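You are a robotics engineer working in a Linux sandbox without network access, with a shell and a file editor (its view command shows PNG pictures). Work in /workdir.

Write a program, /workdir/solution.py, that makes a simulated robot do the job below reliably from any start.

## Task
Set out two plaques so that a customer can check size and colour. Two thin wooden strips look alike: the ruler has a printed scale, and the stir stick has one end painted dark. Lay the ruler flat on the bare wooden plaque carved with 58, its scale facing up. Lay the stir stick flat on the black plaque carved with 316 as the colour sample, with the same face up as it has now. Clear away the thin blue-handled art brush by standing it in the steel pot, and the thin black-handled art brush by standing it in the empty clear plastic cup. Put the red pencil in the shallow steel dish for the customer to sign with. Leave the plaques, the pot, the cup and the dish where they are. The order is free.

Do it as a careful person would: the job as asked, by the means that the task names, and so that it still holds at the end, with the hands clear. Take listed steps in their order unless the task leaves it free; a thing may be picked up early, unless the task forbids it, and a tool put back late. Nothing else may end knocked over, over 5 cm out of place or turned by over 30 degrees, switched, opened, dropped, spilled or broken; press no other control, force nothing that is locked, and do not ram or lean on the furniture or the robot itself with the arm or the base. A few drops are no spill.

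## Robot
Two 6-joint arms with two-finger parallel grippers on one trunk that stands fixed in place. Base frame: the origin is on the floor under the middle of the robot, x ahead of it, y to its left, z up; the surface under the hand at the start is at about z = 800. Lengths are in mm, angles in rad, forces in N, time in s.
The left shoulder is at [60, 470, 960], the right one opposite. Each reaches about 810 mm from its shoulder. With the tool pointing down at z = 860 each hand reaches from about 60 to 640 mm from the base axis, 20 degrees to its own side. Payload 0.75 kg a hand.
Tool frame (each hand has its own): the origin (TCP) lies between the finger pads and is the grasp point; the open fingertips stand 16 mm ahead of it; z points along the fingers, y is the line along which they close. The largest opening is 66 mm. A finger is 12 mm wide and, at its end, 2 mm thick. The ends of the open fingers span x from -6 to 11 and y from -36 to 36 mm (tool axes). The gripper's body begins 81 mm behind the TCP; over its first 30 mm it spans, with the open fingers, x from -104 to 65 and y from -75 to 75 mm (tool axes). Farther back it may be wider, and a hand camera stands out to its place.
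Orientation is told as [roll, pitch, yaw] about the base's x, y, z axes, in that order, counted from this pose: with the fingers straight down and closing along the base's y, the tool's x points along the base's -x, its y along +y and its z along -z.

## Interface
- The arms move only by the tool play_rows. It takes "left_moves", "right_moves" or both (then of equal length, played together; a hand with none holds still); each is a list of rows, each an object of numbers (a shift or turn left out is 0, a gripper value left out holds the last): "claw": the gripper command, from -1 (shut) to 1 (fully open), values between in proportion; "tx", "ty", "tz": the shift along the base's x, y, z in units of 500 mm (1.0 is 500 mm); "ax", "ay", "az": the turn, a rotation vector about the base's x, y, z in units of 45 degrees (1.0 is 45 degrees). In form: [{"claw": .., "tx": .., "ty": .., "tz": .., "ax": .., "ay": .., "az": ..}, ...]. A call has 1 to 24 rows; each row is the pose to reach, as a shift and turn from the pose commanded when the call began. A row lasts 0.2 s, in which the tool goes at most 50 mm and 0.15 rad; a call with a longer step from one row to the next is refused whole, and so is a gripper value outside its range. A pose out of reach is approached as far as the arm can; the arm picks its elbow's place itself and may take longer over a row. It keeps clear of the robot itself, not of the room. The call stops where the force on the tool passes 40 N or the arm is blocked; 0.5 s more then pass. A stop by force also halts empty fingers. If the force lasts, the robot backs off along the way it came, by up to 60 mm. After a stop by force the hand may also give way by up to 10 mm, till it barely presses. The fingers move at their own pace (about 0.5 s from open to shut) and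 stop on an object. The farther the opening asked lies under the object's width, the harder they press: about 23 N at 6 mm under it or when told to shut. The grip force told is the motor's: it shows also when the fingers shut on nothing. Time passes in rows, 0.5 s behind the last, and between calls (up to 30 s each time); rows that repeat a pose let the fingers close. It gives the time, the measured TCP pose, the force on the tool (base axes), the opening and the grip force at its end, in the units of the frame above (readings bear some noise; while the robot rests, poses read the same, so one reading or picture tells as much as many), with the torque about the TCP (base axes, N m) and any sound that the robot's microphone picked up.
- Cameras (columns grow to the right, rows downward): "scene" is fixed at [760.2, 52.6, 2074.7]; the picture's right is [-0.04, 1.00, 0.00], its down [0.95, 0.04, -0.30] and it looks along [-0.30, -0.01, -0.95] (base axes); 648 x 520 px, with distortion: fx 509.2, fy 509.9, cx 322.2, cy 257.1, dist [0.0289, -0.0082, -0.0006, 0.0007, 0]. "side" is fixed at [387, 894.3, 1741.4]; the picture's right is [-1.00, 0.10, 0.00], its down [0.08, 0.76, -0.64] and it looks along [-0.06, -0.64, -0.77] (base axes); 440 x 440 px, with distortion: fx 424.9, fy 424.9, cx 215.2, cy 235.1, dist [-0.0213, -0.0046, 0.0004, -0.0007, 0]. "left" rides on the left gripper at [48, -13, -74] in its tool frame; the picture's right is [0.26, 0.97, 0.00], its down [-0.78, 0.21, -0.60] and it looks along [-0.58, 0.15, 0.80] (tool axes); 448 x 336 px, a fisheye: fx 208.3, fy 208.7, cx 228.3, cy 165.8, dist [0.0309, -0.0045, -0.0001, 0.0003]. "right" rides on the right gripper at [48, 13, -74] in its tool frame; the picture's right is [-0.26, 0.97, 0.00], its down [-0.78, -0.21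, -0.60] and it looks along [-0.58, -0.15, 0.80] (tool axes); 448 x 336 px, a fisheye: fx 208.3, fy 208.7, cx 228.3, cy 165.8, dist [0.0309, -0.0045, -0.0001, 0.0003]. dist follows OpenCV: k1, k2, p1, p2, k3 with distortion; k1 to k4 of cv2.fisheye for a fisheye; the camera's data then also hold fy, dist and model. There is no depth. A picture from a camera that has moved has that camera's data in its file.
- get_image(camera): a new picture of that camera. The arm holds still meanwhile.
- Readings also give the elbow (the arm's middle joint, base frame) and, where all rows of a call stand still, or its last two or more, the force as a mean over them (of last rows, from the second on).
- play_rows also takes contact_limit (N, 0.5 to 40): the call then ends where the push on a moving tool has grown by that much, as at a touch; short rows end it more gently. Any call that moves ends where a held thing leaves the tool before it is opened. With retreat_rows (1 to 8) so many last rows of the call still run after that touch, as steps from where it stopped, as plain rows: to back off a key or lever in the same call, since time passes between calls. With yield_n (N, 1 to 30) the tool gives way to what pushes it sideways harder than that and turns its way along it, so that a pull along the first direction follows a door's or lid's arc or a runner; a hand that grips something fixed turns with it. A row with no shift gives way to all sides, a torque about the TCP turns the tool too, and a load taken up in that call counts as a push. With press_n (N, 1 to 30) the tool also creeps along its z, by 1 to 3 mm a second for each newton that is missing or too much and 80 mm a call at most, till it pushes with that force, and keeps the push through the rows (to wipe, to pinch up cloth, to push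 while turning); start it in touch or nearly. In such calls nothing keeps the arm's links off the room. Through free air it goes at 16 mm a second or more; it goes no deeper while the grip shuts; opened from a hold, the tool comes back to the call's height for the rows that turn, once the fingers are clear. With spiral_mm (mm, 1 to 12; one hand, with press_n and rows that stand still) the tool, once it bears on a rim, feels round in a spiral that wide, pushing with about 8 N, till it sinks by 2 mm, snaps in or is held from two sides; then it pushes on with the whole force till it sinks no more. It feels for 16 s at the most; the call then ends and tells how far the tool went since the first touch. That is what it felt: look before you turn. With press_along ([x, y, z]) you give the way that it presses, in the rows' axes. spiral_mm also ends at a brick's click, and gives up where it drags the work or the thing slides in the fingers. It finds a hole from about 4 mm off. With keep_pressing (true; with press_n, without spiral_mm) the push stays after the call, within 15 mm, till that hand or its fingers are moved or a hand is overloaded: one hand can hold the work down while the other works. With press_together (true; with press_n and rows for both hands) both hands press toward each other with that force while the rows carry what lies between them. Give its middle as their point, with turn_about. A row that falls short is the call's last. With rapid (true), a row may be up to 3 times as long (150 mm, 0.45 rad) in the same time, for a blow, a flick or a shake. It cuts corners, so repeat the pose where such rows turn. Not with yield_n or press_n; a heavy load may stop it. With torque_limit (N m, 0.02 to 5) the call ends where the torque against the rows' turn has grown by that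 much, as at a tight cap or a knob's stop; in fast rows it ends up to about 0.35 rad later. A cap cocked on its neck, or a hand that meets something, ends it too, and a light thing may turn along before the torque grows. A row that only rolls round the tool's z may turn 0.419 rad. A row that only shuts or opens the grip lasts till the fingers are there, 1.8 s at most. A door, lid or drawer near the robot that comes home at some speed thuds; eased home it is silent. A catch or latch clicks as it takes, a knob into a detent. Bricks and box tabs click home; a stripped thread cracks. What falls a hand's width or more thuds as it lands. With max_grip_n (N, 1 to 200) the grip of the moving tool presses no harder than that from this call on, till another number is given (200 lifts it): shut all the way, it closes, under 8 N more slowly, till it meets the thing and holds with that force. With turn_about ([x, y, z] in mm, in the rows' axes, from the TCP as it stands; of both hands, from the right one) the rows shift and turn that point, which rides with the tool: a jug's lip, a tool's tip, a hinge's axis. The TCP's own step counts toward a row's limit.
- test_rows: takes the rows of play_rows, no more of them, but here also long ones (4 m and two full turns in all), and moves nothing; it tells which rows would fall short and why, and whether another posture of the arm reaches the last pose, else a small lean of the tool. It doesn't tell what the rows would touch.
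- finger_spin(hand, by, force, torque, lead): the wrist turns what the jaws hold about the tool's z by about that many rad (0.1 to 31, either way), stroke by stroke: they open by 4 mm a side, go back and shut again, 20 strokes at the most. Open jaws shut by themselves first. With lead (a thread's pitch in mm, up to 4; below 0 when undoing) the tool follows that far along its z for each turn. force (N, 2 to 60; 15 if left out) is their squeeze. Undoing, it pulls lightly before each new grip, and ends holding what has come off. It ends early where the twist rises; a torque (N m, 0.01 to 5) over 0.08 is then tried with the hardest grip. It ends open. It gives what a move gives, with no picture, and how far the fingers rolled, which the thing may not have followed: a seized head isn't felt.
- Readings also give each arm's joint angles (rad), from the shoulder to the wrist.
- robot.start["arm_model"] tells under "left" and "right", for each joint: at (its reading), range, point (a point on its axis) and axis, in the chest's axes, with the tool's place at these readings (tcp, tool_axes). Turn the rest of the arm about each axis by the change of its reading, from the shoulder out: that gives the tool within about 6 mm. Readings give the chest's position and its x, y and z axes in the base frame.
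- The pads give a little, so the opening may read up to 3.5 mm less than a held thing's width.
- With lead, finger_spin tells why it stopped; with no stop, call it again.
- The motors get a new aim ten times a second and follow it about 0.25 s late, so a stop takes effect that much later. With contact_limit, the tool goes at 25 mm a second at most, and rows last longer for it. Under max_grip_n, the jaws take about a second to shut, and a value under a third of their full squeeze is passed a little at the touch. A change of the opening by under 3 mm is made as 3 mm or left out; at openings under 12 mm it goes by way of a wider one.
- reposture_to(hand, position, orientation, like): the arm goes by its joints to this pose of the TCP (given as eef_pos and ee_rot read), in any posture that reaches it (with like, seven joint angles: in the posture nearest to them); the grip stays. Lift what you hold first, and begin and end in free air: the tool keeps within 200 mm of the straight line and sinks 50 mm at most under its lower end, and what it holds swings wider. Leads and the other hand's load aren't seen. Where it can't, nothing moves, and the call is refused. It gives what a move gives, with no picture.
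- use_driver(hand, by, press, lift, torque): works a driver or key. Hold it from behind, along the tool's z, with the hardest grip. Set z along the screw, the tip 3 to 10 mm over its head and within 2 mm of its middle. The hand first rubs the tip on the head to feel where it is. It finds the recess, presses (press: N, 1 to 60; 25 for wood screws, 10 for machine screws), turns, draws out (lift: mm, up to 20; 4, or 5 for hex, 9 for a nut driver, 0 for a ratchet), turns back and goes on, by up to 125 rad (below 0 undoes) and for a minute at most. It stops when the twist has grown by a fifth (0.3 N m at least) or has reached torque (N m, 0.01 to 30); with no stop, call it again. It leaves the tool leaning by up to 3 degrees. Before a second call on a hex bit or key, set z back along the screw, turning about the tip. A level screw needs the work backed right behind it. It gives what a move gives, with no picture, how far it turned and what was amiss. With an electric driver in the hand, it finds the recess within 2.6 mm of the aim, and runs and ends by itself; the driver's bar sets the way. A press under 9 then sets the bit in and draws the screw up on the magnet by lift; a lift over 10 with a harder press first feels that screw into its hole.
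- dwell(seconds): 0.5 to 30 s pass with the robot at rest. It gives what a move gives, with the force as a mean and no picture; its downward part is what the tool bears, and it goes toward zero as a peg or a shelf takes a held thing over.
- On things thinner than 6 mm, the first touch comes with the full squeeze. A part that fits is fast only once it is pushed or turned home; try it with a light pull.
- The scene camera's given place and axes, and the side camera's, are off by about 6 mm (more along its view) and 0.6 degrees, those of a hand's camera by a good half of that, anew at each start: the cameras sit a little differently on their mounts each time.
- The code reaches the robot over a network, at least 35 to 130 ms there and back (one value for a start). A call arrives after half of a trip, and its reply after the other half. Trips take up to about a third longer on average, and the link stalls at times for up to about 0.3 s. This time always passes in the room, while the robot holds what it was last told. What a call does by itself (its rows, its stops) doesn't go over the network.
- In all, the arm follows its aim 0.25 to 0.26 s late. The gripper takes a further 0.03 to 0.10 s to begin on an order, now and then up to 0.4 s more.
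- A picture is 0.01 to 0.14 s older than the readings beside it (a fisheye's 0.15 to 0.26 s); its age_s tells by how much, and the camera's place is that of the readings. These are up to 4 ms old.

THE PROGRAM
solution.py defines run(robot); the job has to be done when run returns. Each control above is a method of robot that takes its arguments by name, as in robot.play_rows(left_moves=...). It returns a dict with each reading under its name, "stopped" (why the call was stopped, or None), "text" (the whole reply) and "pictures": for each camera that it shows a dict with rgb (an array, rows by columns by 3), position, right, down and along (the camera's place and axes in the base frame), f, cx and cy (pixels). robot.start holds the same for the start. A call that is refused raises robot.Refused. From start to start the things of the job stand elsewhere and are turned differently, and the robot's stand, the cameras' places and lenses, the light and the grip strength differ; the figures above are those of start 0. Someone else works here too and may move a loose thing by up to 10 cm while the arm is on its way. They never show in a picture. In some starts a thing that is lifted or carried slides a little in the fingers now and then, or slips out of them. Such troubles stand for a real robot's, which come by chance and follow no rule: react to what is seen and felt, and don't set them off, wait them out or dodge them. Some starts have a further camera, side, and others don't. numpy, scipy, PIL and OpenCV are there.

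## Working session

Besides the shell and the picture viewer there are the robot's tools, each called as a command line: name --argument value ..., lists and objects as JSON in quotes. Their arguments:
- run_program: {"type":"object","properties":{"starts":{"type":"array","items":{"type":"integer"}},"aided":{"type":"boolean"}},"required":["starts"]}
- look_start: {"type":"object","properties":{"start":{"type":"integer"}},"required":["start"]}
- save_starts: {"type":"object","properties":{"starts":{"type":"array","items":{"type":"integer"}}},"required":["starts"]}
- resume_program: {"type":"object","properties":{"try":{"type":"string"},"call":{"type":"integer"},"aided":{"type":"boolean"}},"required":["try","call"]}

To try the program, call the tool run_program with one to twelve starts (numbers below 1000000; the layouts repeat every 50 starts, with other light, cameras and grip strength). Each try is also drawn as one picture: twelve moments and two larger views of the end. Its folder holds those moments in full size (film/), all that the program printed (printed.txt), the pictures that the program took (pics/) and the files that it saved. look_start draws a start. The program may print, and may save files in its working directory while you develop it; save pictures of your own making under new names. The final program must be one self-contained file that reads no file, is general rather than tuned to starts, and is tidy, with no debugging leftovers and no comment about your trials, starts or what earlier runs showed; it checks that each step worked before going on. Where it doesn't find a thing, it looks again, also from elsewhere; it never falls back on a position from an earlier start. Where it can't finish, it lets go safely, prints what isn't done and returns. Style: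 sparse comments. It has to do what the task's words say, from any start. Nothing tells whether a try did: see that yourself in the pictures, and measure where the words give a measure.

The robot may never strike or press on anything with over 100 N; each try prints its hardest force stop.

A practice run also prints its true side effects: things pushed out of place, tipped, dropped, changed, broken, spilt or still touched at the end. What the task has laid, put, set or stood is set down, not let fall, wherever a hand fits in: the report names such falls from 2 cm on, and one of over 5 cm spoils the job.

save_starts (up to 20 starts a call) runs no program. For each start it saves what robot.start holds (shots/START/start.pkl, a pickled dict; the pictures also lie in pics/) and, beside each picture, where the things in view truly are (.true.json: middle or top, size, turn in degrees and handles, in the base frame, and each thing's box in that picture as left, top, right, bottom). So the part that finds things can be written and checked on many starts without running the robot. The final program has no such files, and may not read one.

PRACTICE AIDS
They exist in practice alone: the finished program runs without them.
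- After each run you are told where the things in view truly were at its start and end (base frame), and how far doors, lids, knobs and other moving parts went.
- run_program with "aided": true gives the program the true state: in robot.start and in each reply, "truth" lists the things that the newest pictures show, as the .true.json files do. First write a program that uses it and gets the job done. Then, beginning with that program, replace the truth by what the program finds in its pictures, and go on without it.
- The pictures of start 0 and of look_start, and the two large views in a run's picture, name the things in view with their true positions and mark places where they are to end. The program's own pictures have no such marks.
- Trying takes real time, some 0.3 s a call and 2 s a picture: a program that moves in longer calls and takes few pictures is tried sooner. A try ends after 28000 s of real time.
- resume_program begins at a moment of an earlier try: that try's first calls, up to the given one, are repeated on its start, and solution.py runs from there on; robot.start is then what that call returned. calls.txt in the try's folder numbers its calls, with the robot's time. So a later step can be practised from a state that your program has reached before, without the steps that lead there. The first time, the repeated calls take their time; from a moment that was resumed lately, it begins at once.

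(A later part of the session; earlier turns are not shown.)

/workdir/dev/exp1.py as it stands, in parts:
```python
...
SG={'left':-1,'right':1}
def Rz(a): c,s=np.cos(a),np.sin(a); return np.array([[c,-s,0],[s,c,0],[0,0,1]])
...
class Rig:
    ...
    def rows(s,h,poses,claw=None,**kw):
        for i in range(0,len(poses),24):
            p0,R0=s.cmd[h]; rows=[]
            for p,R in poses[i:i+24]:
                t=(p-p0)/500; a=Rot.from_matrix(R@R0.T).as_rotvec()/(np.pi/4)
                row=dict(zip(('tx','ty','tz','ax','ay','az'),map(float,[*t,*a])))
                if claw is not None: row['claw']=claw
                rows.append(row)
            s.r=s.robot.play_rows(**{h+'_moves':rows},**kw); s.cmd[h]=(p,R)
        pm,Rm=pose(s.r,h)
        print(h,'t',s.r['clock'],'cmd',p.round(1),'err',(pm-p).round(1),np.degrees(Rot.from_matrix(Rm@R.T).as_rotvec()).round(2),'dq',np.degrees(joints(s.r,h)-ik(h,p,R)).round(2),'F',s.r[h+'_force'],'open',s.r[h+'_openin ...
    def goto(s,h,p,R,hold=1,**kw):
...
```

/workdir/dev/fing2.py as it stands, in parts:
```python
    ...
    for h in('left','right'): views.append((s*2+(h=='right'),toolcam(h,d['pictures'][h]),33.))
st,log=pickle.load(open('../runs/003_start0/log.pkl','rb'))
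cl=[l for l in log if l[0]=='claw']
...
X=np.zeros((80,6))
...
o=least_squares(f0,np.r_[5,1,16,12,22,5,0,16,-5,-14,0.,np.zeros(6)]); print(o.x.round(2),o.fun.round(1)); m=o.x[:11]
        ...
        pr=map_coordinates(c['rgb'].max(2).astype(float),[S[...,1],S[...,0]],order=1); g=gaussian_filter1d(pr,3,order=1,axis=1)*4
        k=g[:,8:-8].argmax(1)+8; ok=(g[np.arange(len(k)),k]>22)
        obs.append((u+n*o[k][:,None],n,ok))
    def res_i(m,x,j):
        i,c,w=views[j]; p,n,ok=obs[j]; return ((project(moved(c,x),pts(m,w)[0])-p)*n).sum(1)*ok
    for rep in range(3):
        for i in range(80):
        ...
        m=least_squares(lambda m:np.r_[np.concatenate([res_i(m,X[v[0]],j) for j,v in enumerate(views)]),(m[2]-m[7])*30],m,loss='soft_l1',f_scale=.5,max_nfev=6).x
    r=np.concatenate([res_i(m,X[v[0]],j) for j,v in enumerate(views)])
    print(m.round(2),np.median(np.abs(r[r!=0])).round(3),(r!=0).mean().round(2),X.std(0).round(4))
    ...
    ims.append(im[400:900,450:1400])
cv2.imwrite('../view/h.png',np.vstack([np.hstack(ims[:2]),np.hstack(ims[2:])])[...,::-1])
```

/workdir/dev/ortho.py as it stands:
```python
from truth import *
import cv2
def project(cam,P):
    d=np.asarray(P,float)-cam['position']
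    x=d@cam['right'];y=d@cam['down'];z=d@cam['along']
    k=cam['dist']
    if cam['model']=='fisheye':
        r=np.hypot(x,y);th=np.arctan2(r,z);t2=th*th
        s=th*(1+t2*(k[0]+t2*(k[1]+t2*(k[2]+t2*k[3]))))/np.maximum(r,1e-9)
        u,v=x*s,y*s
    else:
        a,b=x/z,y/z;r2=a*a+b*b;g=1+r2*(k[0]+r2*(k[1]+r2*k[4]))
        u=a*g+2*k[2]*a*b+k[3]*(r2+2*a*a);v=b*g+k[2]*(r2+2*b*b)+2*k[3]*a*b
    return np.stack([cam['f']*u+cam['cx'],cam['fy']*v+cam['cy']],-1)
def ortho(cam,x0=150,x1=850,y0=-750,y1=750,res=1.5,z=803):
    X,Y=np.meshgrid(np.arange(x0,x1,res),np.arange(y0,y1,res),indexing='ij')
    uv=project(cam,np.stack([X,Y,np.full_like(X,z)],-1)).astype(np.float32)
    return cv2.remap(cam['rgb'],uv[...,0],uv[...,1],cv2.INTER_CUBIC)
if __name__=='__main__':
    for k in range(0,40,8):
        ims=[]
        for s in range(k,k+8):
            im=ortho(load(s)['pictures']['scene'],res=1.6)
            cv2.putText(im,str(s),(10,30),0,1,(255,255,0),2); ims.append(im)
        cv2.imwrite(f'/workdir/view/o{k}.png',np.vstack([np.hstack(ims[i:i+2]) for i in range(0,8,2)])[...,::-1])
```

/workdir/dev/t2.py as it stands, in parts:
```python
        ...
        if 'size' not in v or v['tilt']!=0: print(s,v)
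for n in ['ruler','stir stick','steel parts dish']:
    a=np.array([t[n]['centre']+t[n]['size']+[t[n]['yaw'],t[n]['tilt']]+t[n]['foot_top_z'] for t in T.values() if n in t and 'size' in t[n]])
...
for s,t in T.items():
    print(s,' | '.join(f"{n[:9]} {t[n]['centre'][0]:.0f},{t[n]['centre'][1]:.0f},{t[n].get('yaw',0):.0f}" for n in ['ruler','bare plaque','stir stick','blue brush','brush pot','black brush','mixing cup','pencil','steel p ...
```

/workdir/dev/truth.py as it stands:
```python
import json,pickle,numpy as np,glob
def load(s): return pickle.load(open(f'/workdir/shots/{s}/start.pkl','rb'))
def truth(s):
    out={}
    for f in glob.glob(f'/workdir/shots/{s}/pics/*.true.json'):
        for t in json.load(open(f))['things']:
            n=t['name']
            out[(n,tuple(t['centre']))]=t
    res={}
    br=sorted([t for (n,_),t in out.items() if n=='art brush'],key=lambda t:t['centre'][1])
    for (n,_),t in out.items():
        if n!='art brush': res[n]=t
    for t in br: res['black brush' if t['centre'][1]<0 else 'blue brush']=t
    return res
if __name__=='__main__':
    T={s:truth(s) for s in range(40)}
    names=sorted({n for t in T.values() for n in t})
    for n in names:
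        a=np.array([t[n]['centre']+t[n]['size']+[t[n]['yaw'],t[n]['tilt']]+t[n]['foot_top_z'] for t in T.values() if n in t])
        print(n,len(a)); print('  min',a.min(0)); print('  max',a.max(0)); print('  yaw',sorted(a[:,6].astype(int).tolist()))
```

View /workdir/view/h.png

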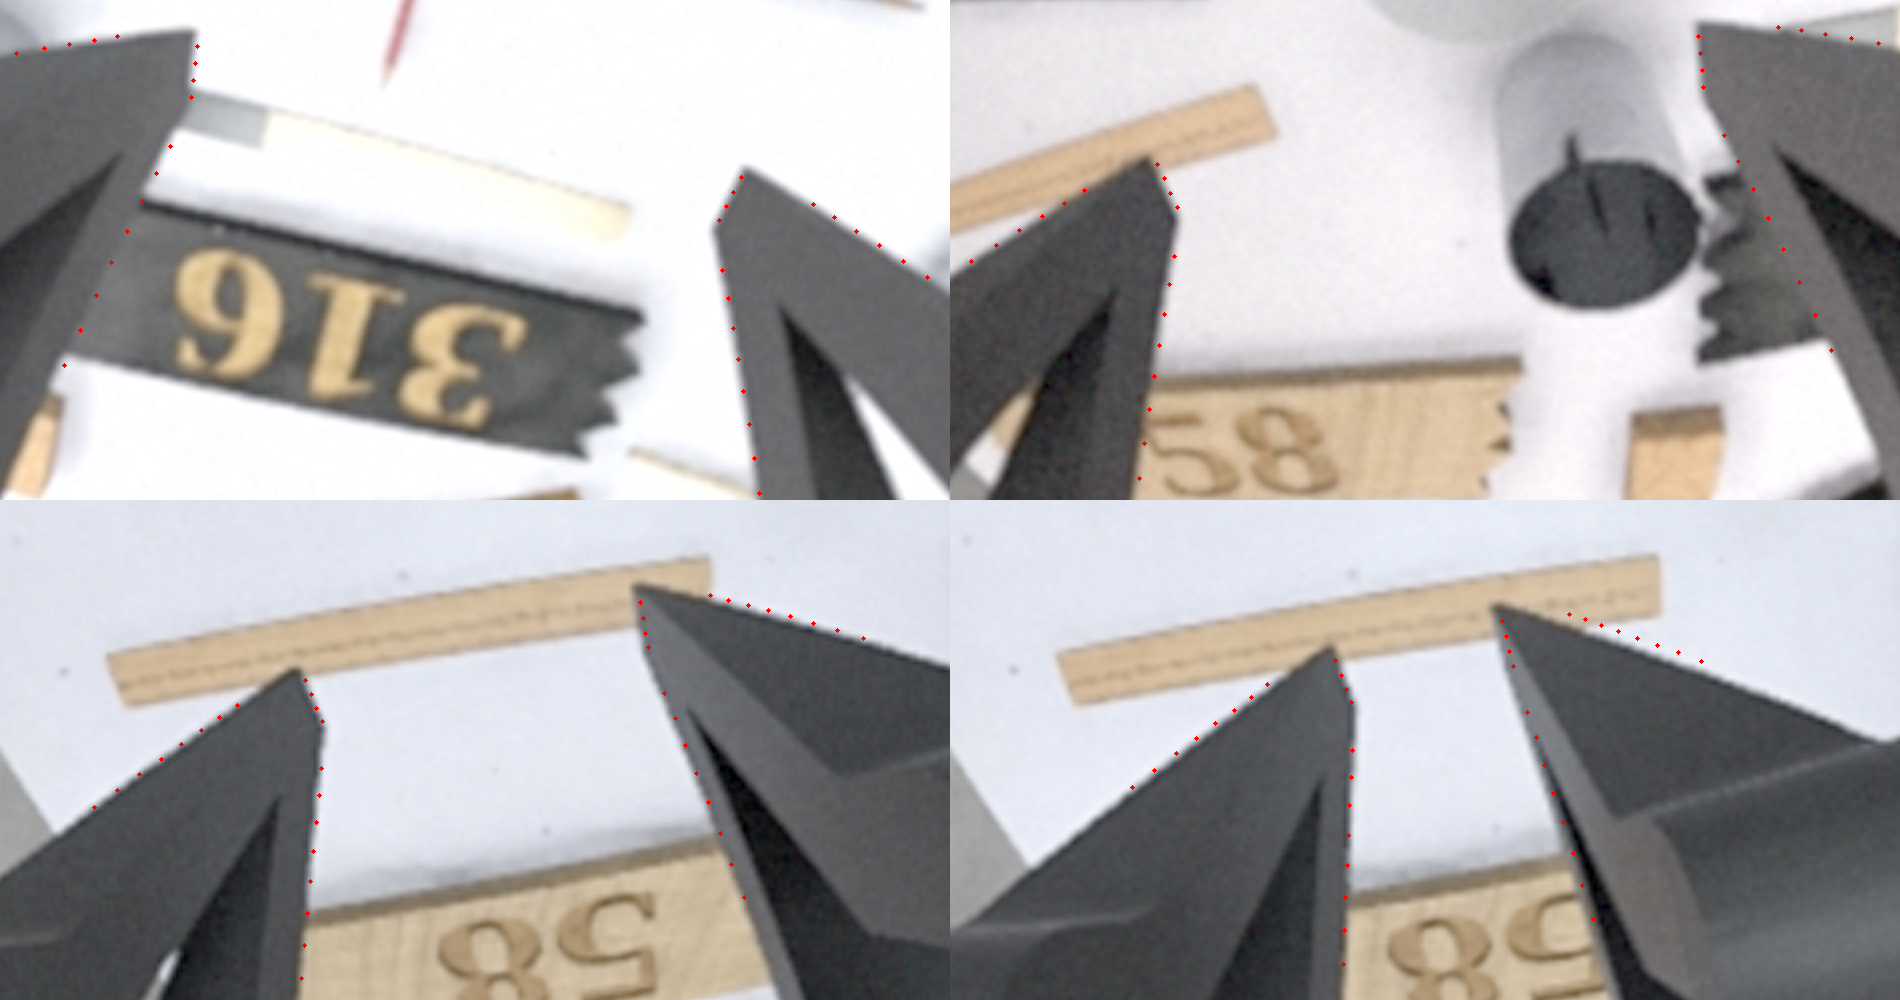

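```bash
cd /workdir/dev; python3 - <<'E'
s=open('fing2.py').read()
a=s.index("    for rep in range(3):"); b=s.index("    r=np.concatenate([res_i(m,X[v[0]],j) for j,v in enumerate(views)])")
s=s[:a]+"""    for rep in range(6):
        n=len(m)+480; H=np.zeros((n,n)); g=np.zeros(n); nm=len(m)
        for j,v in enumerate(views):
            i=v[0]; r=res_i(m,X[i],j); J=np.zeros((len(r),nm+6))
            for k in range(nm): d=np.zeros(nm); d[k]=.01; J[:,k]=(res_i(m+d,X[i],j)-r)/.01
            for k in range(6): d=np.zeros(6); d[k]=.01 if k<3 else 1e-4; J[:,nm+k]=(res_i(m,X[i]+d,j)-r)/d[k]
            W=1/(1+(r/(2 if it==0 else .5))**2)/.3**2; idx=np.r_[np.arange(nm),nm+6*i+np.arange(6)]
            H[np.ix_(idx,idx)]+=J.T@(W[:,None]*J); g[idx]+=J.T@(W*r)
        pw=np.tile([1/2.5**2]*3+[1/.004**2]*3,80); H[np.arange(nm,n),np.arange(nm,n)]+=pw; g[nm:]+=pw*X.ravel()
        H[2,2]+=1e4; g[2]+=1e4*(m[2]-16); H[np.arange(nm),np.arange(nm)]+=1e-3
        d=-np.linalg.solve(H,g); m=m+d[:nm]; X+=d[nm:].reshape(80,6)
"""+s[b:]
s=s.replace("ok=(g[np.arange(len(k)),k]>22)","ok=(g[np.arange(len(k)),k]>22); ar=np.arange(len(k)); a_,b_,c_=g[ar,k-1],g[ar,k],g[ar,k+1]; sub=np.clip((a_-c_)/(2*(a_-2*b_+c_)-1e-9),-.5,.5)*.25").replace("n*o[k][:,None]","n*(o[k]+sub)[:,None]")
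open('fing2.py','w').write(s)
E
time python3 fing2.py
```

```text
[  4.72   5.45  16.     8.21  27.26   6.53   0.06  15.95  -3.02 -29.33
  11.5   -3.04  -0.1    1.8    3.04  -0.37  -1.4 ] [ 0.5  0.2 -0.6  0.1  0.2  0.2  0.  -0.2 -0.6 -0.2  0.2  0.1  0.3 -0.2
 -0.4 -0.2 -0.1  0.3  0.2  0.3 -0.3 -0.   0.7 -0.  -0.6  0.3  0.2 -0.
 -1.  -0.   0.6  1.  -0.1 -0.5 -0.   0.1 -0. ]
[  9.26   2.96  16.    15.37  17.06  29.47   0.22  17.95  -1.36 -11.8
   2.16] 0.191 0.81 [2.9112 2.2318 3.3363 0.0042 0.0038 0.0056]
[  8.65   2.64  16.    15.03  15.59  28.39   0.18  16.49  -1.16 -13.99
   3.63] 0.09 0.73 [3.0381e+00 2.2821e+00 3.2014e+00 2.1000e-03 1.8000e-03 3.2000e-03]
[  8.6    2.72  16.    15.03  15.5   34.41   0.19  16.41  -1.14 -13.89
   3.58] 0.085 0.73 [3.0632e+00 2.2945e+00 3.2185e+00 2.0000e-03 1.7000e-03 3.1000e-03]
[  8.59   2.75  16.    15.01  15.55  29.05   0.2   16.42  -1.16 -13.89
   3.58] 0.085 0.72 [3.0726e+00 2.3065e+00 3.2328e+00 2.0000e-03 1.7000e-03 3.1000e-03]
[[-3.360e-01 -5.710e-01  1.074e+00 -3.000e-03 -0.000e+00 -2.000e-03]
 [ 5.479e+00 -4.520e-01 -2.408e+00 -5.000e-03  3.000e-03  5.000e-03]
 [-2.103e+00  6.080e-01  4.490e+00  2.000e-03  4.000e-03 -5.000e-03]
 [-1.903e+00 -2.287e+00  3.194e+00 -0.000e+00 -0.000e+00  0.000e+00]
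 [-2.940e+00  1.414e+00 -1.340e-01 -4.000e-03 -0.000e+00 -0.000e+00]
 [-7.800e-02 -1.184e+00  5.671e+00  2.000e-03  1.000e-03 -0.000e+00]]
[-0.236  0.421  0.018 -0.001  0.    -0.001] [ 0.237  0.189 -0.022 -0.001 -0.     0.001] [8.42548100e+00 5.79764831e+00 9.84384105e+00 5.52851711e-03
 4.29898507e-03 7.22156292e-03]
[-0.  -0.  -0.  -0.  -0.  -0.   0.   0.   nan -0.9 -1.8  0.   0.   0.  -0.  -0.  -0.  -0.1 -0.1  0.1  0.1  0.   0.   0.   0.  -0.  -0.  -0.   nan -1.7  nan -0.  -0.  -0.   0.   0.   0.   0.   0.
  0.1]
[0.1 0.1 0.1 0.1 0.1 0.1 0.1 0.1 nan 1.1 0.  0.1 0.1 0.1 0.1 0.1 0.1 0.1 0.1 0.1 0.1 0.1 0.1 0.1 0.1 0.1 0.  0.1 nan 0.  nan 0.1 0.1 0.1 0.1 0.1 0.1 0.1 0.1 0.1]
[-0.  -0.  -0.   0.   0.   0.   0.  -0.   nan  nan  nan -0.   0.   0.   0.   0.  -0.   0.  -0.  -0.  -0.   0.  -0.1 -0.   0.1 -0.  -0.1 -0.   1.2  0.2 -0.4  0.  -0.  -0.1  0.   0.   0.1 -0.  -0.
  0. ]
[0.1 0.1 0.1 0.1 0.1 0.1 0.1 0.1 nan nan nan 0.1 0.1 0.1 0.1 0.1 0.1 0.1 0.1 0.1 0.1 0.1 0.1 0.1 0.1 0.1 0.1 0.1 0.  0.  0.  0.1 0.1 0.1 0.1 0.1 0.1 0.1 0.1 0.1]
[[ 0.3  0.1 -0.   0.   0.1 -0.  -0.1 -0.1  nan  nan  nan -0.1  0.1  0.1 -0.   0.3  0.1  0.1 -0.1  0.   0.2 -0.1 -0.2 -0.1  0.  -0.  -0.1 -0.1  nan  nan  nan -0.1 -0.  -0.1  0.2  0.   0.2  0.   nan
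  -0. ]
 [-0.2  0.1  0.3  0.   0.2  0.2 -0.   0.   nan  nan  nan  0.  -0.  -0.1  0.4  0.2  0.1 -0.   0.3  0.1  0.1  0.2  0.1 -0.   0.4 -0.  -0.  -0.2  nan  nan  nan  0.   0.1  0.   0.3  0.6  0.5  0.3  2.1
   2.1]
 [-0.   0.1 -0.   0.1  0.1  0.   0.  -0.1  nan  nan  nan -0.3 -0.1  0.  -0.1 -0.  -0.1 -0.1 -0.1  0.   0.2 -0.1  0.   0.3  0.   0.   0.1  0.2  nan  nan  nan -0.1 -0.1 -0.2 -0.1 -0.4 -0.2 -0.2 -0.2
   nan]
 [ 0.1 -0.2 -0.1  0.3 -0.2  0.1  0.1  0.2  nan  nan  nan  0.1 -0.  -0.2  nan  nan  nan  nan  0.2 -0.2  0.3  0.  -0.1  0.2  0.  -0.2 -0.1 -0.   nan  nan  nan -0.1 -0.1  0.1  0.  -0.3 -0.2 -0.   0.1
  -1. ]
 [-0.6  0.5  0.4  0.2  0.1  0.1 -0.   0.1  nan  nan  nan -0.3 -0.5  0.   nan  nan  nan  nan  nan  nan  0.2  0.1  0.  -0.   0.2 -0.   0.1 -0.1  nan  nan  nan  0.  -0.3  0.1 -0.2  0.1 -0.   0.1  0.2
  -0.1]
 [-0.2  0.  -0.2 -1.5 -0.1 -0.1  nan  nan  nan  nan  nan  0.1 -0.   0.1  nan  nan  nan  nan  0.7  0.1 -0.1 -0.  -0.2  0.  -0.1 -0.1 -0.1  0.1  nan  nan  2.2  0.  -0.  -0.1 -0.2  0.1  0.2  0.1 -0.1
   0.4]]/workdir/dev/fing2.py:71: RuntimeWarning: All-NaN slice encountered
  print(np.nanmedian(R[k:80:2],0).round(1)); print(np.nanmedian(np.abs(R[k:80:2]-np.nanmedian(R[k:80:2],0)),0).round(1))

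real	0m12.412s
user	0m12.347s
sys	0m0.213s
```

```bash
cd /workdir/dev; cat > boot.py <<'E'
from ortho import *
from exp1 import fk,ik,Rz,pose,joints,SG
from scipy.spatial.transform import Rotation as Rot
from scipy.ndimage import map_coordinates,gaussian_filter1d,maximum_filter1d
np.set_printoptions(linewidth=200,suppress=True,precision=2)
def moved(c,x):
    c=dict(c);R=Rot.from_rotvec(x[3:]).as_matrix(); c['position']=c['position']+x[:3]
    for k in('right','down','along'):c[k]=R@c[k]
    return c
def edges(T,C):
    P=[];D=[];N=[]
    for n,(L,W,H,ends) in {'ruler':(312,34,3,1),'stir stick':(300,27,4,1),'bare plaque':(340,130,19,0),'black plaque':(340,130,19,0)}.items():
        t=T[n]; R=Rz(np.radians(t['yaw'])); c=np.r_[t['centre'][:2],800]
        for a,b,la,lb in [(R[:,0],R[:,1],L,W)]+([(R[:,1],R[:,0],W,L)] if ends else []):
            for s in(-1,1):
                for u in np.arange(-la/2+3,la/2-2,5):
                    p=c+a*u+b*s*lb/2
                    if (C-p)@(b*s)<0: p=p+[0,0,H]
                    P.append(p);D.append(a);N.append(b*s)
    for n,r,(u0,u1) in(('blue brush',3.8,(-40,40)),('black brush',3.8,(-40,40)),('pencil',3.8,(-70,70))):
        t=T[n]; R=Rz(np.radians(t['yaw'])); c=np.r_[t['centre'][:2],804.5]
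        for u in np.arange(u0,u1,5):
            p=c+R[:,0]*u; m=np.cross(R[:,0],p-C); m/=np.linalg.norm(m)
            for s in(-1,1): P.append(p+s*r*m);D.append(R[:,0]);N.append(s*m)
    return map(np.array,(P,D,N))
def track(c,T):
    rng=np.random.default_rng(0); im=c['rgb'].min(2).astype(float); mx=c['rgb'].max(2).astype(float); x0=c
    for it,hw in enumerate((40,20,8,4,3,2)):
        P,D,N=edges(T,c['position']); u=project(c,P); t=project(c,P+D)-u; sp=np.linalg.norm(t,axis=1); t/=sp[:,None]; n=np.c_[t[:,1],-t[:,0]]; n*=np.sign(((project(c,P+N*.5)-u)*n).sum(1))[:,None]
        ok=(u[:,0]>3)&(u[:,0]<444)&(u[:,1]>3)&(u[:,1]<332)&(np.hypot(u[:,0]-228,u[:,1]-166)<225); P,u,n,sp=P[ok],u[ok],n[ok],sp[ok]; w=np.minimum(1,sp*5/4)
        g=np.stack([((project(c,P+e*.1)-u)*n).sum(1)*10 for e in np.eye(3)],1); J=-np.c_[g,np.cross(P-c['position'],g)]
        o=np.arange(-hw-2,hw+2.01,.5); S=u[:,None]+n[:,None]*o[:,None]
        pr=map_coordinates(im,[S[...,1],S[...,0]],order=1,mode='nearest'); G=gaussian_filter1d(pr,1.6,order=1,axis=1)*2
        if it<2:
            E=np.clip(G/12,0,1); mu=np.zeros(6); Cv=np.diag(np.array([6,6,6,.04,.04,.04])**2)/(1 if it==0 else 6)
            for b in(6,4,3,2,1.5,1):
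                Eb=gaussian_filter1d(maximum_filter1d(E,int(b*2)+1,axis=1),b,axis=1); Z=rng.multivariate_normal(mu,Cv,3000)
                k=np.clip(((Z@J.T-o[0])*2).round().astype(int),0,len(o)-1); sc=(Eb[np.arange(len(P)),k]*w).sum(1); top=Z[np.argsort(-sc)[:100]]; mu=top.mean(0); Cv=np.cov(top.T)*1.3
            c=moved(c,mu); continue
        k=G[:,4:-4].argmax(1)+4; ar=np.arange(len(k)); a_,b_,c_=G[ar,k-1],G[ar,k],G[ar,k+1]; d=o[k]+np.clip((a_-c_)/(2*(a_-2*b_+c_)-1e-9),-.5,.5)*.5
        x=np.zeros(6)
        for _ in range(8):
            r=d-J@x; W=w*(b_>8)/(1+(r/(hw/4))**2)**2; H=J.T@(W[:,None]*J)+np.diag([1e-3]*3+[10]*3); x=np.linalg.solve(H,J.T@(W*d))
        c=moved(c,x)
    return c,(W.sum()/w.sum()),np.sqrt(np.diag(np.linalg.inv(H)))*.5,u
if __name__=='__main__':
    st,log=pickle.load(open('../runs/003_start0/log.pkl','rb')); T=truth(0); out=[];ims=[]
    for t,h,r,cmd in log[2:]:
        c0=r['pictures'][h]; c,q,sd,u=track(c0,T); out.append((h,c0,c))
        M=lambda c:np.array([c['right'],c['down'],c['along']]).T
        print(h,c0['position'].round(),'dp',c['position']-c0['position'],'dr',np.degrees(Rot.from_matrix(M(c)@M(c0).T).as_rotvec()),round(q,2),sd[:3],np.degrees(sd[3:]))
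    pickle.dump(out,open('boot.pkl','wb'))
E
time python3 boot.py
```

```text
right [ 365. -388. 1078.] dp [-2.8  -2.6   3.61] dr [ 2.42  0.91 -2.65] 0.56 [0.4  1.33 0.42] [0.19 0.08 0.09]
right [ 366. -388. 1003.] dp [-2.63 -0.18  4.52] dr [ 1.91  0.92 -3.34] 0.56 [0.23 1.05 0.41] [0.17 0.07 0.07]
right [ 405. -452.  999.] dp [-1.66 -5.01 -0.14] dr [ 1.53  0.77 -3.4 ] 0.55 [0.21 0.78 0.3 ] [0.05 0.06 0.04]
right [ 430. -353.  993.] dp [5.94 2.37 4.17] dr [ 1.6   1.06 -3.37] 0.73 [0.49 1.38 0.23] [0.24 0.11 0.07]
right [ 429. -353.  941.] dp [4.81 3.41 3.75] dr [ 1.13  0.81 -3.59] 0.67 [0.37 1.42 0.23] [0.26 0.1  0.06]
right [ 404. -452.  939.] dp [-1.48 -7.82  1.6 ] dr [ 1.41  1.05 -3.57] 0.5 [0.16 0.93 0.24] [0.05 0.06 0.05]
right [ 554. -430.  955.] dp [-0.37 12.63  0.33] dr [ 1.68  0.62 -3.12] 0.4 [0.61 7.8  0.33] [0.07 0.09 0.08]
right [ 578. -334.  945.] dp [  1.84 -47.64   5.04] dr [ 2.03  1.02 -3.24] 0.57 [0.28 1.64 0.25] [0.19 0.08 0.18]
right [ 317. -499.  956.] dp [-2.17 -6.31 -0.56] dr [ 1.44  0.54 -3.55] 0.42 [0.2  0.36 0.41] [0.06 0.07 0.08]
right [ 284. -288. 1171.] dp [-3.16 -0.27  3.05] dr [ 1.58  1.18 -2.73] 0.48 [0.73 1.53 0.97] [0.13 0.13 0.07]
right [ 284. -288. 1172.] dp [-2.97 -0.05  3.43] dr [ 1.58  1.21 -2.73] 0.45 [0.7  1.27 0.98] [0.11 0.13 0.07]
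right [ 283. -287. 1172.] dp [-3.37  1.13  3.95] dr [ 1.46  1.13 -2.76] 0.4 [1.06 1.26 0.93] [0.13 0.17 0.07]
right [ 283. -287. 1172.] dp [-2.18  1.87  4.27] dr [ 1.4   1.32 -2.79] 0.51 [0.71 1.47 0.96] [0.15 0.13 0.08]
left [ 368.  191. 1076.] dp [ 1.47 -0.21 -2.02] dr [ 2.67 -1.66 -3.39] 0.47 [0.53 1.15 0.71] [0.17 0.13 0.1 ]
left [ 370.  189. 1000.] dp [ 0.87 -0.21 -2.5 ] dr [ 2.62 -1.7  -3.99] 0.49 [0.23 0.85 0.47] [0.14 0.09 0.09]
left [405. 252. 997.] dp [ 4.   -4.42  1.3 ] dr [ 2.45 -1.71 -3.79] 0.46 [0.26 0.35 0.27] [0.06 0.07 0.05]
left [421. 152. 990.] dp [-1.15 -5.14 -2.81] dr [ 2.94 -1.3  -3.93] 0.46 [0.39 0.65 0.25] [0.14 0.1  0.08]
left [422. 151. 940.] dp [-2.13 -3.74 -2.63] dr [ 2.59 -1.16 -4.28] 0.45 [0.32 0.48 0.15] [0.12 0.1  0.08]
left [404. 252. 937.] dp [ 3.07 -3.45  0.56] dr [ 2.27 -1.68 -4.28] 0.41 [0.18 0.44 0.28] [0.06 0.08 0.06]
left [537. 229. 955.] dp [-0.57 -6.25  0.49] dr [ 2.83 -2.17 -2.9 ] 0.4 [0.18 0.4  0.11] [0.05 0.05 0.04]
left [550. 133. 936.] dp [-2.   -3.86 -3.42] dr [ 2.95 -1.1  -3.07] 0.45 [0.16 0.7  0.14] [0.13 0.05 0.06]
left [316. 353. 954.] dp [ 4.3  -3.79 -1.2 ] dr [ 2.29 -1.67 -4.47] 0.32 [0.45 0.51 0.77] [0.08 0.13 0.1 ]
left [ 284.  288. 1169.] dp [ 4.08 -1.46 -0.36] dr [ 3.09 -1.33 -2.56] 0.37 [1.89 2.59 3.47] [0.38 0.42 0.21]
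left [ 283.  288. 1169.] dp [ 3.9   0.48 -2.2 ] dr [ 2.83 -1.48 -2.76] 0.45 [1.46 1.48 1.81] [0.18 0.27 0.15]
left [ 283.  287. 1170.] dp [ 4.41  1.52 -3.31] dr [ 2.66 -1.52 -2.87] 0.5 [1.82 1.74 1.85] [0.21 0.32 0.15]
left [ 283.  287. 1170.] dp [ 1.87  2.04 -6.85] dr [ 2.54 -2.06 -2.92] 0.37 [1.71 2.88 3.74] [0.42 0.42 0.24]
real	0m4.912s
user	0m9.385s
sys	0m0.188s
```

```bash
cd /workdir/dev; cat > shapes.py <<'E'
from boot import *
out=pickle.load(open('boot.pkl','rb')); T=truth(0)
def obj(c,t,z,L,W,res):
    R=Rz(np.radians(t['yaw'])); U,V=np.meshgrid(np.arange(-L,L,res),np.arange(-W,W,res))
    P=np.r_[t['centre'][:2],z]+U[...,None]*R[:,0]+V[...,None]*R[:,1]
    uv=project(c,P).astype(np.float32); im=cv2.remap(c['rgb'],uv[...,0],uv[...,1],cv2.INTER_CUBIC)
    for u in range(-(L//20)*20,L,20):
        x=int((u+L)/res); cv2.line(im,(x,0),(x,6),(255,0,0)); 
        if u%40==0: cv2.putText(im,str(u),(x+2,14),0,.4,(255,0,0))
    return im
def pad(a): return np.pad(a,((0,2),(0,1700-a.shape[1]),(0,0)))
ims=[obj(out[14][2],T['blue brush'],804.5,130,12,.16),obj(out[8][2],T['black brush'],804.5,130,12,.16),obj(out[13][2],T['pencil'],804,130,12,.16),obj(out[22][2],T['pencil'],804,130,12,.16),obj(out[14][2],T['stir stick'],804,170,25,.2),obj(out[1][2],T['ruler'],803,170,25,.2)]
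st,log=pickle.load(open('../runs/003_start0/log.pkl','rb')); sc=log[0][2]['pictures']['scene']
ims.append(np.hstack([obj(sc,T['bare plaque'],819,220,85,.52),obj(sc,T['black plaque'],819,220,85,.52)]))
cv2.imwrite('../view/h.png',np.vstack([pad(i) for i in ims])[...,::-1])
E
python3 shapes.py
```

```text
(no output)
```

View /workdir/view/h.png

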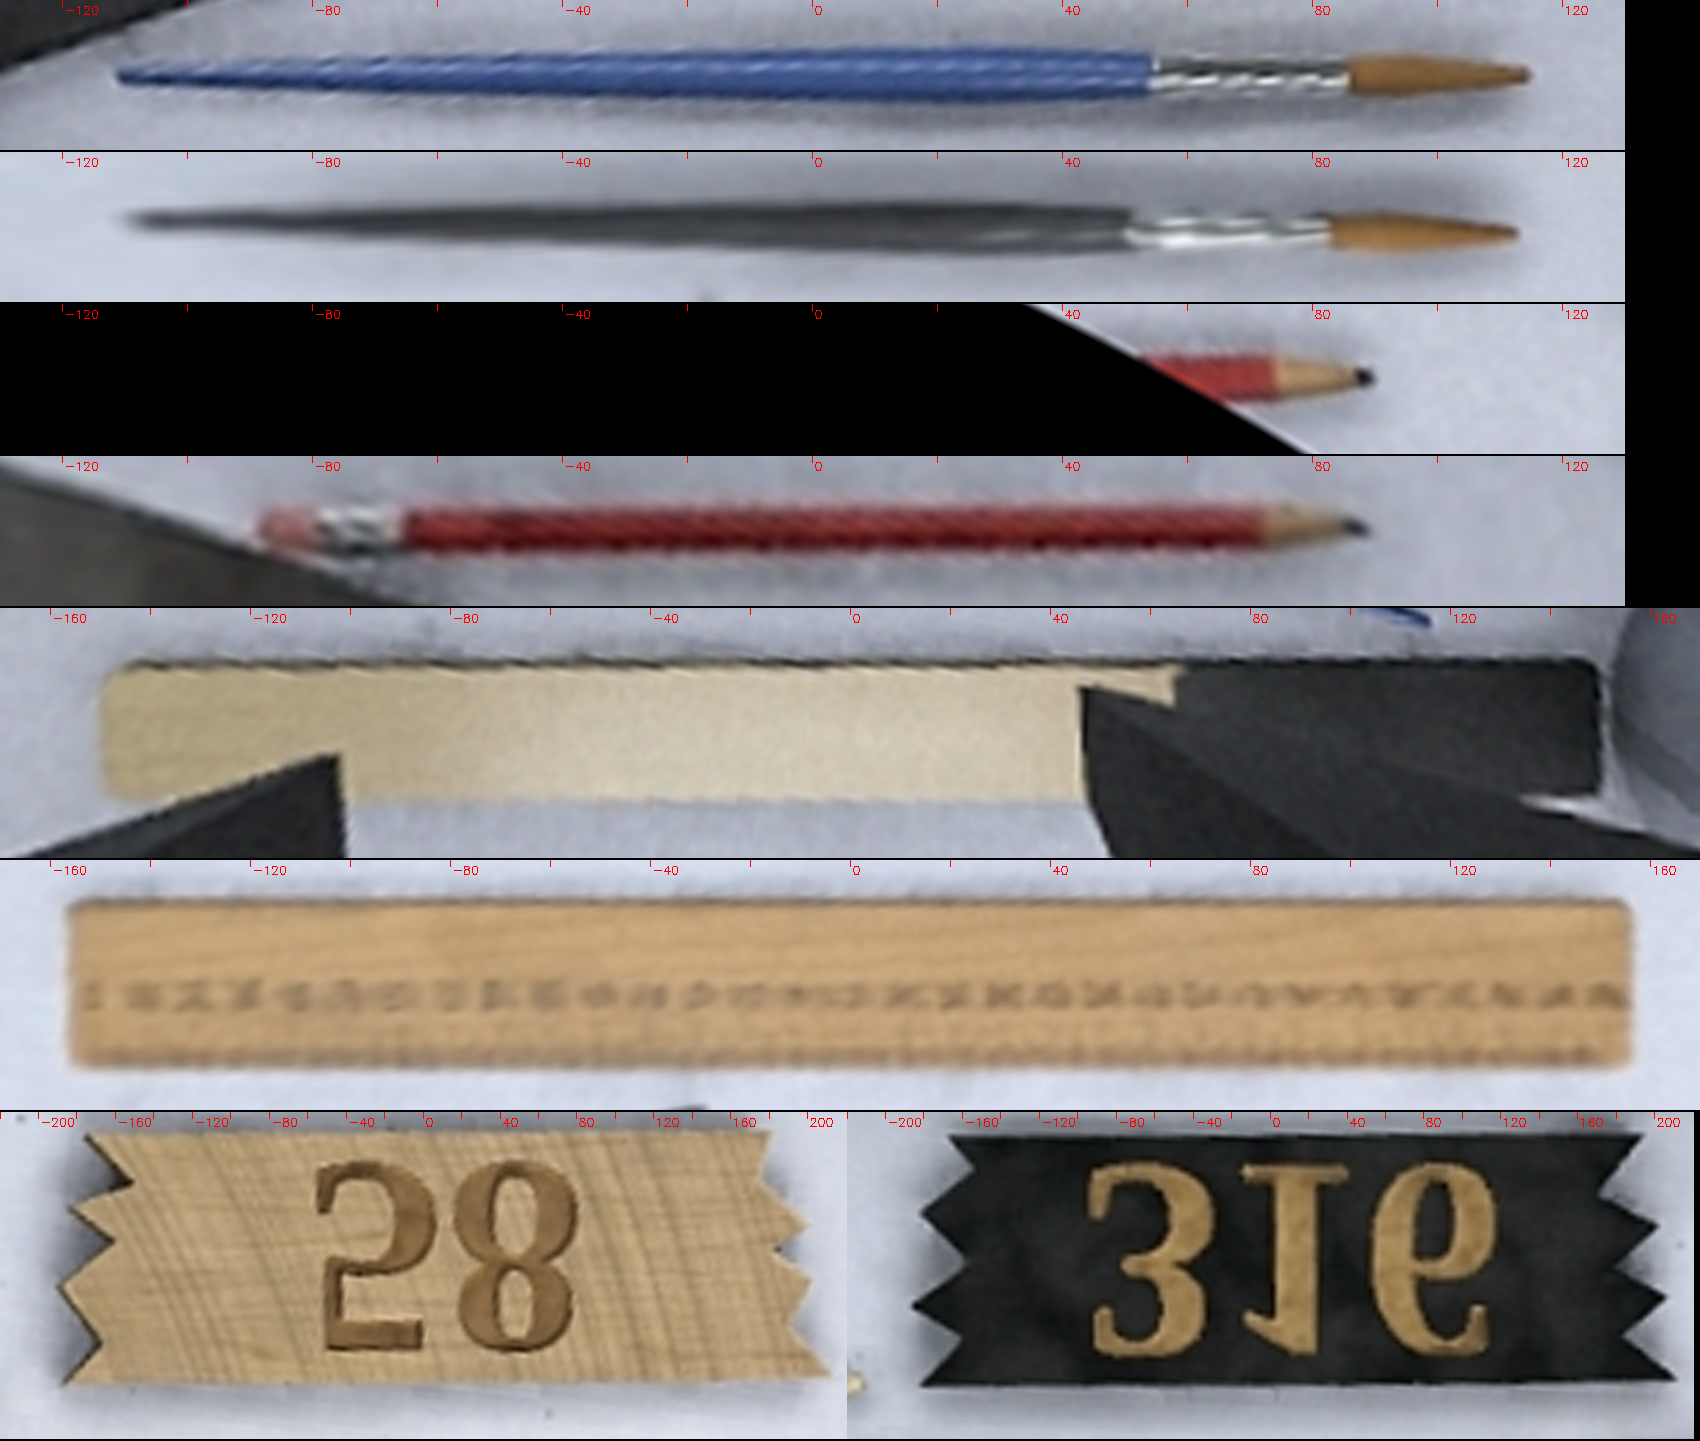

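```bash
cd /workdir/dev; cat > shapes2.py <<'E'
from boot import *
out=pickle.load(open('boot.pkl','rb')); T=truth(0)
def crop(c,t,rings,half=75):
    cen=np.array(t['centre']); a=cen-c['position']; D=np.linalg.norm(a); a/=D; r=np.cross(a,[0,0,1]); r/=np.linalg.norm(r); d=np.cross(a,r)
    g=np.linspace(-half,half,440); U,V=np.meshgrid(g,g); uv=project(c,cen+U[...,None]*r+V[...,None]*d).astype(np.float32); im=cv2.remap(c['rgb'],uv[...,0],uv[...,1],cv2.INTER_CUBIC)
    for rad,z in rings:
        for th in np.arange(0,6.28,.3):
            q=np.r_[cen[:2]+rad*np.array([np.cos(th),np.sin(th)]),z]-c['position']; q=q/(q@a)*D
            cv2.circle(im,(int((q@r+half)/2/half*439),int((q@d+half)/2/half*439)),1,(255,0,0),-1)
    return im
cup=[(33,800),(46,885)];pot=[(40,800),(40,905)];dish=[(55,800),(74,841)]
st,log=pickle.load(open('../runs/003_start0/log.pkl','rb')); sc=log[0][2]['pictures']['scene']; sd=log[1][2]['pictures']['side']
ims=[crop(out[i][2],T['mixing cup'],cup) for i in (5,9,18)]+[crop(sc,T['mixing cup'],cup)]+[crop(out[i][2],T['brush pot'],pot,85) for i in (18,9)]+[crop(sc,T['brush pot'],pot,85)]+[crop(out[i][2],T['steel parts dish'],dish,95) for i in (17,22,13)]+[crop(c,T['steel parts dish'],dish,95) for c in(sc,sd)]
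cv2.imwrite('../view/h.png',np.vstack([np.hstack(ims[i:i+4]) for i in (0,4,8)])[...,::-1])
E
python3 shapes2.py
```

```text
(no output)
```

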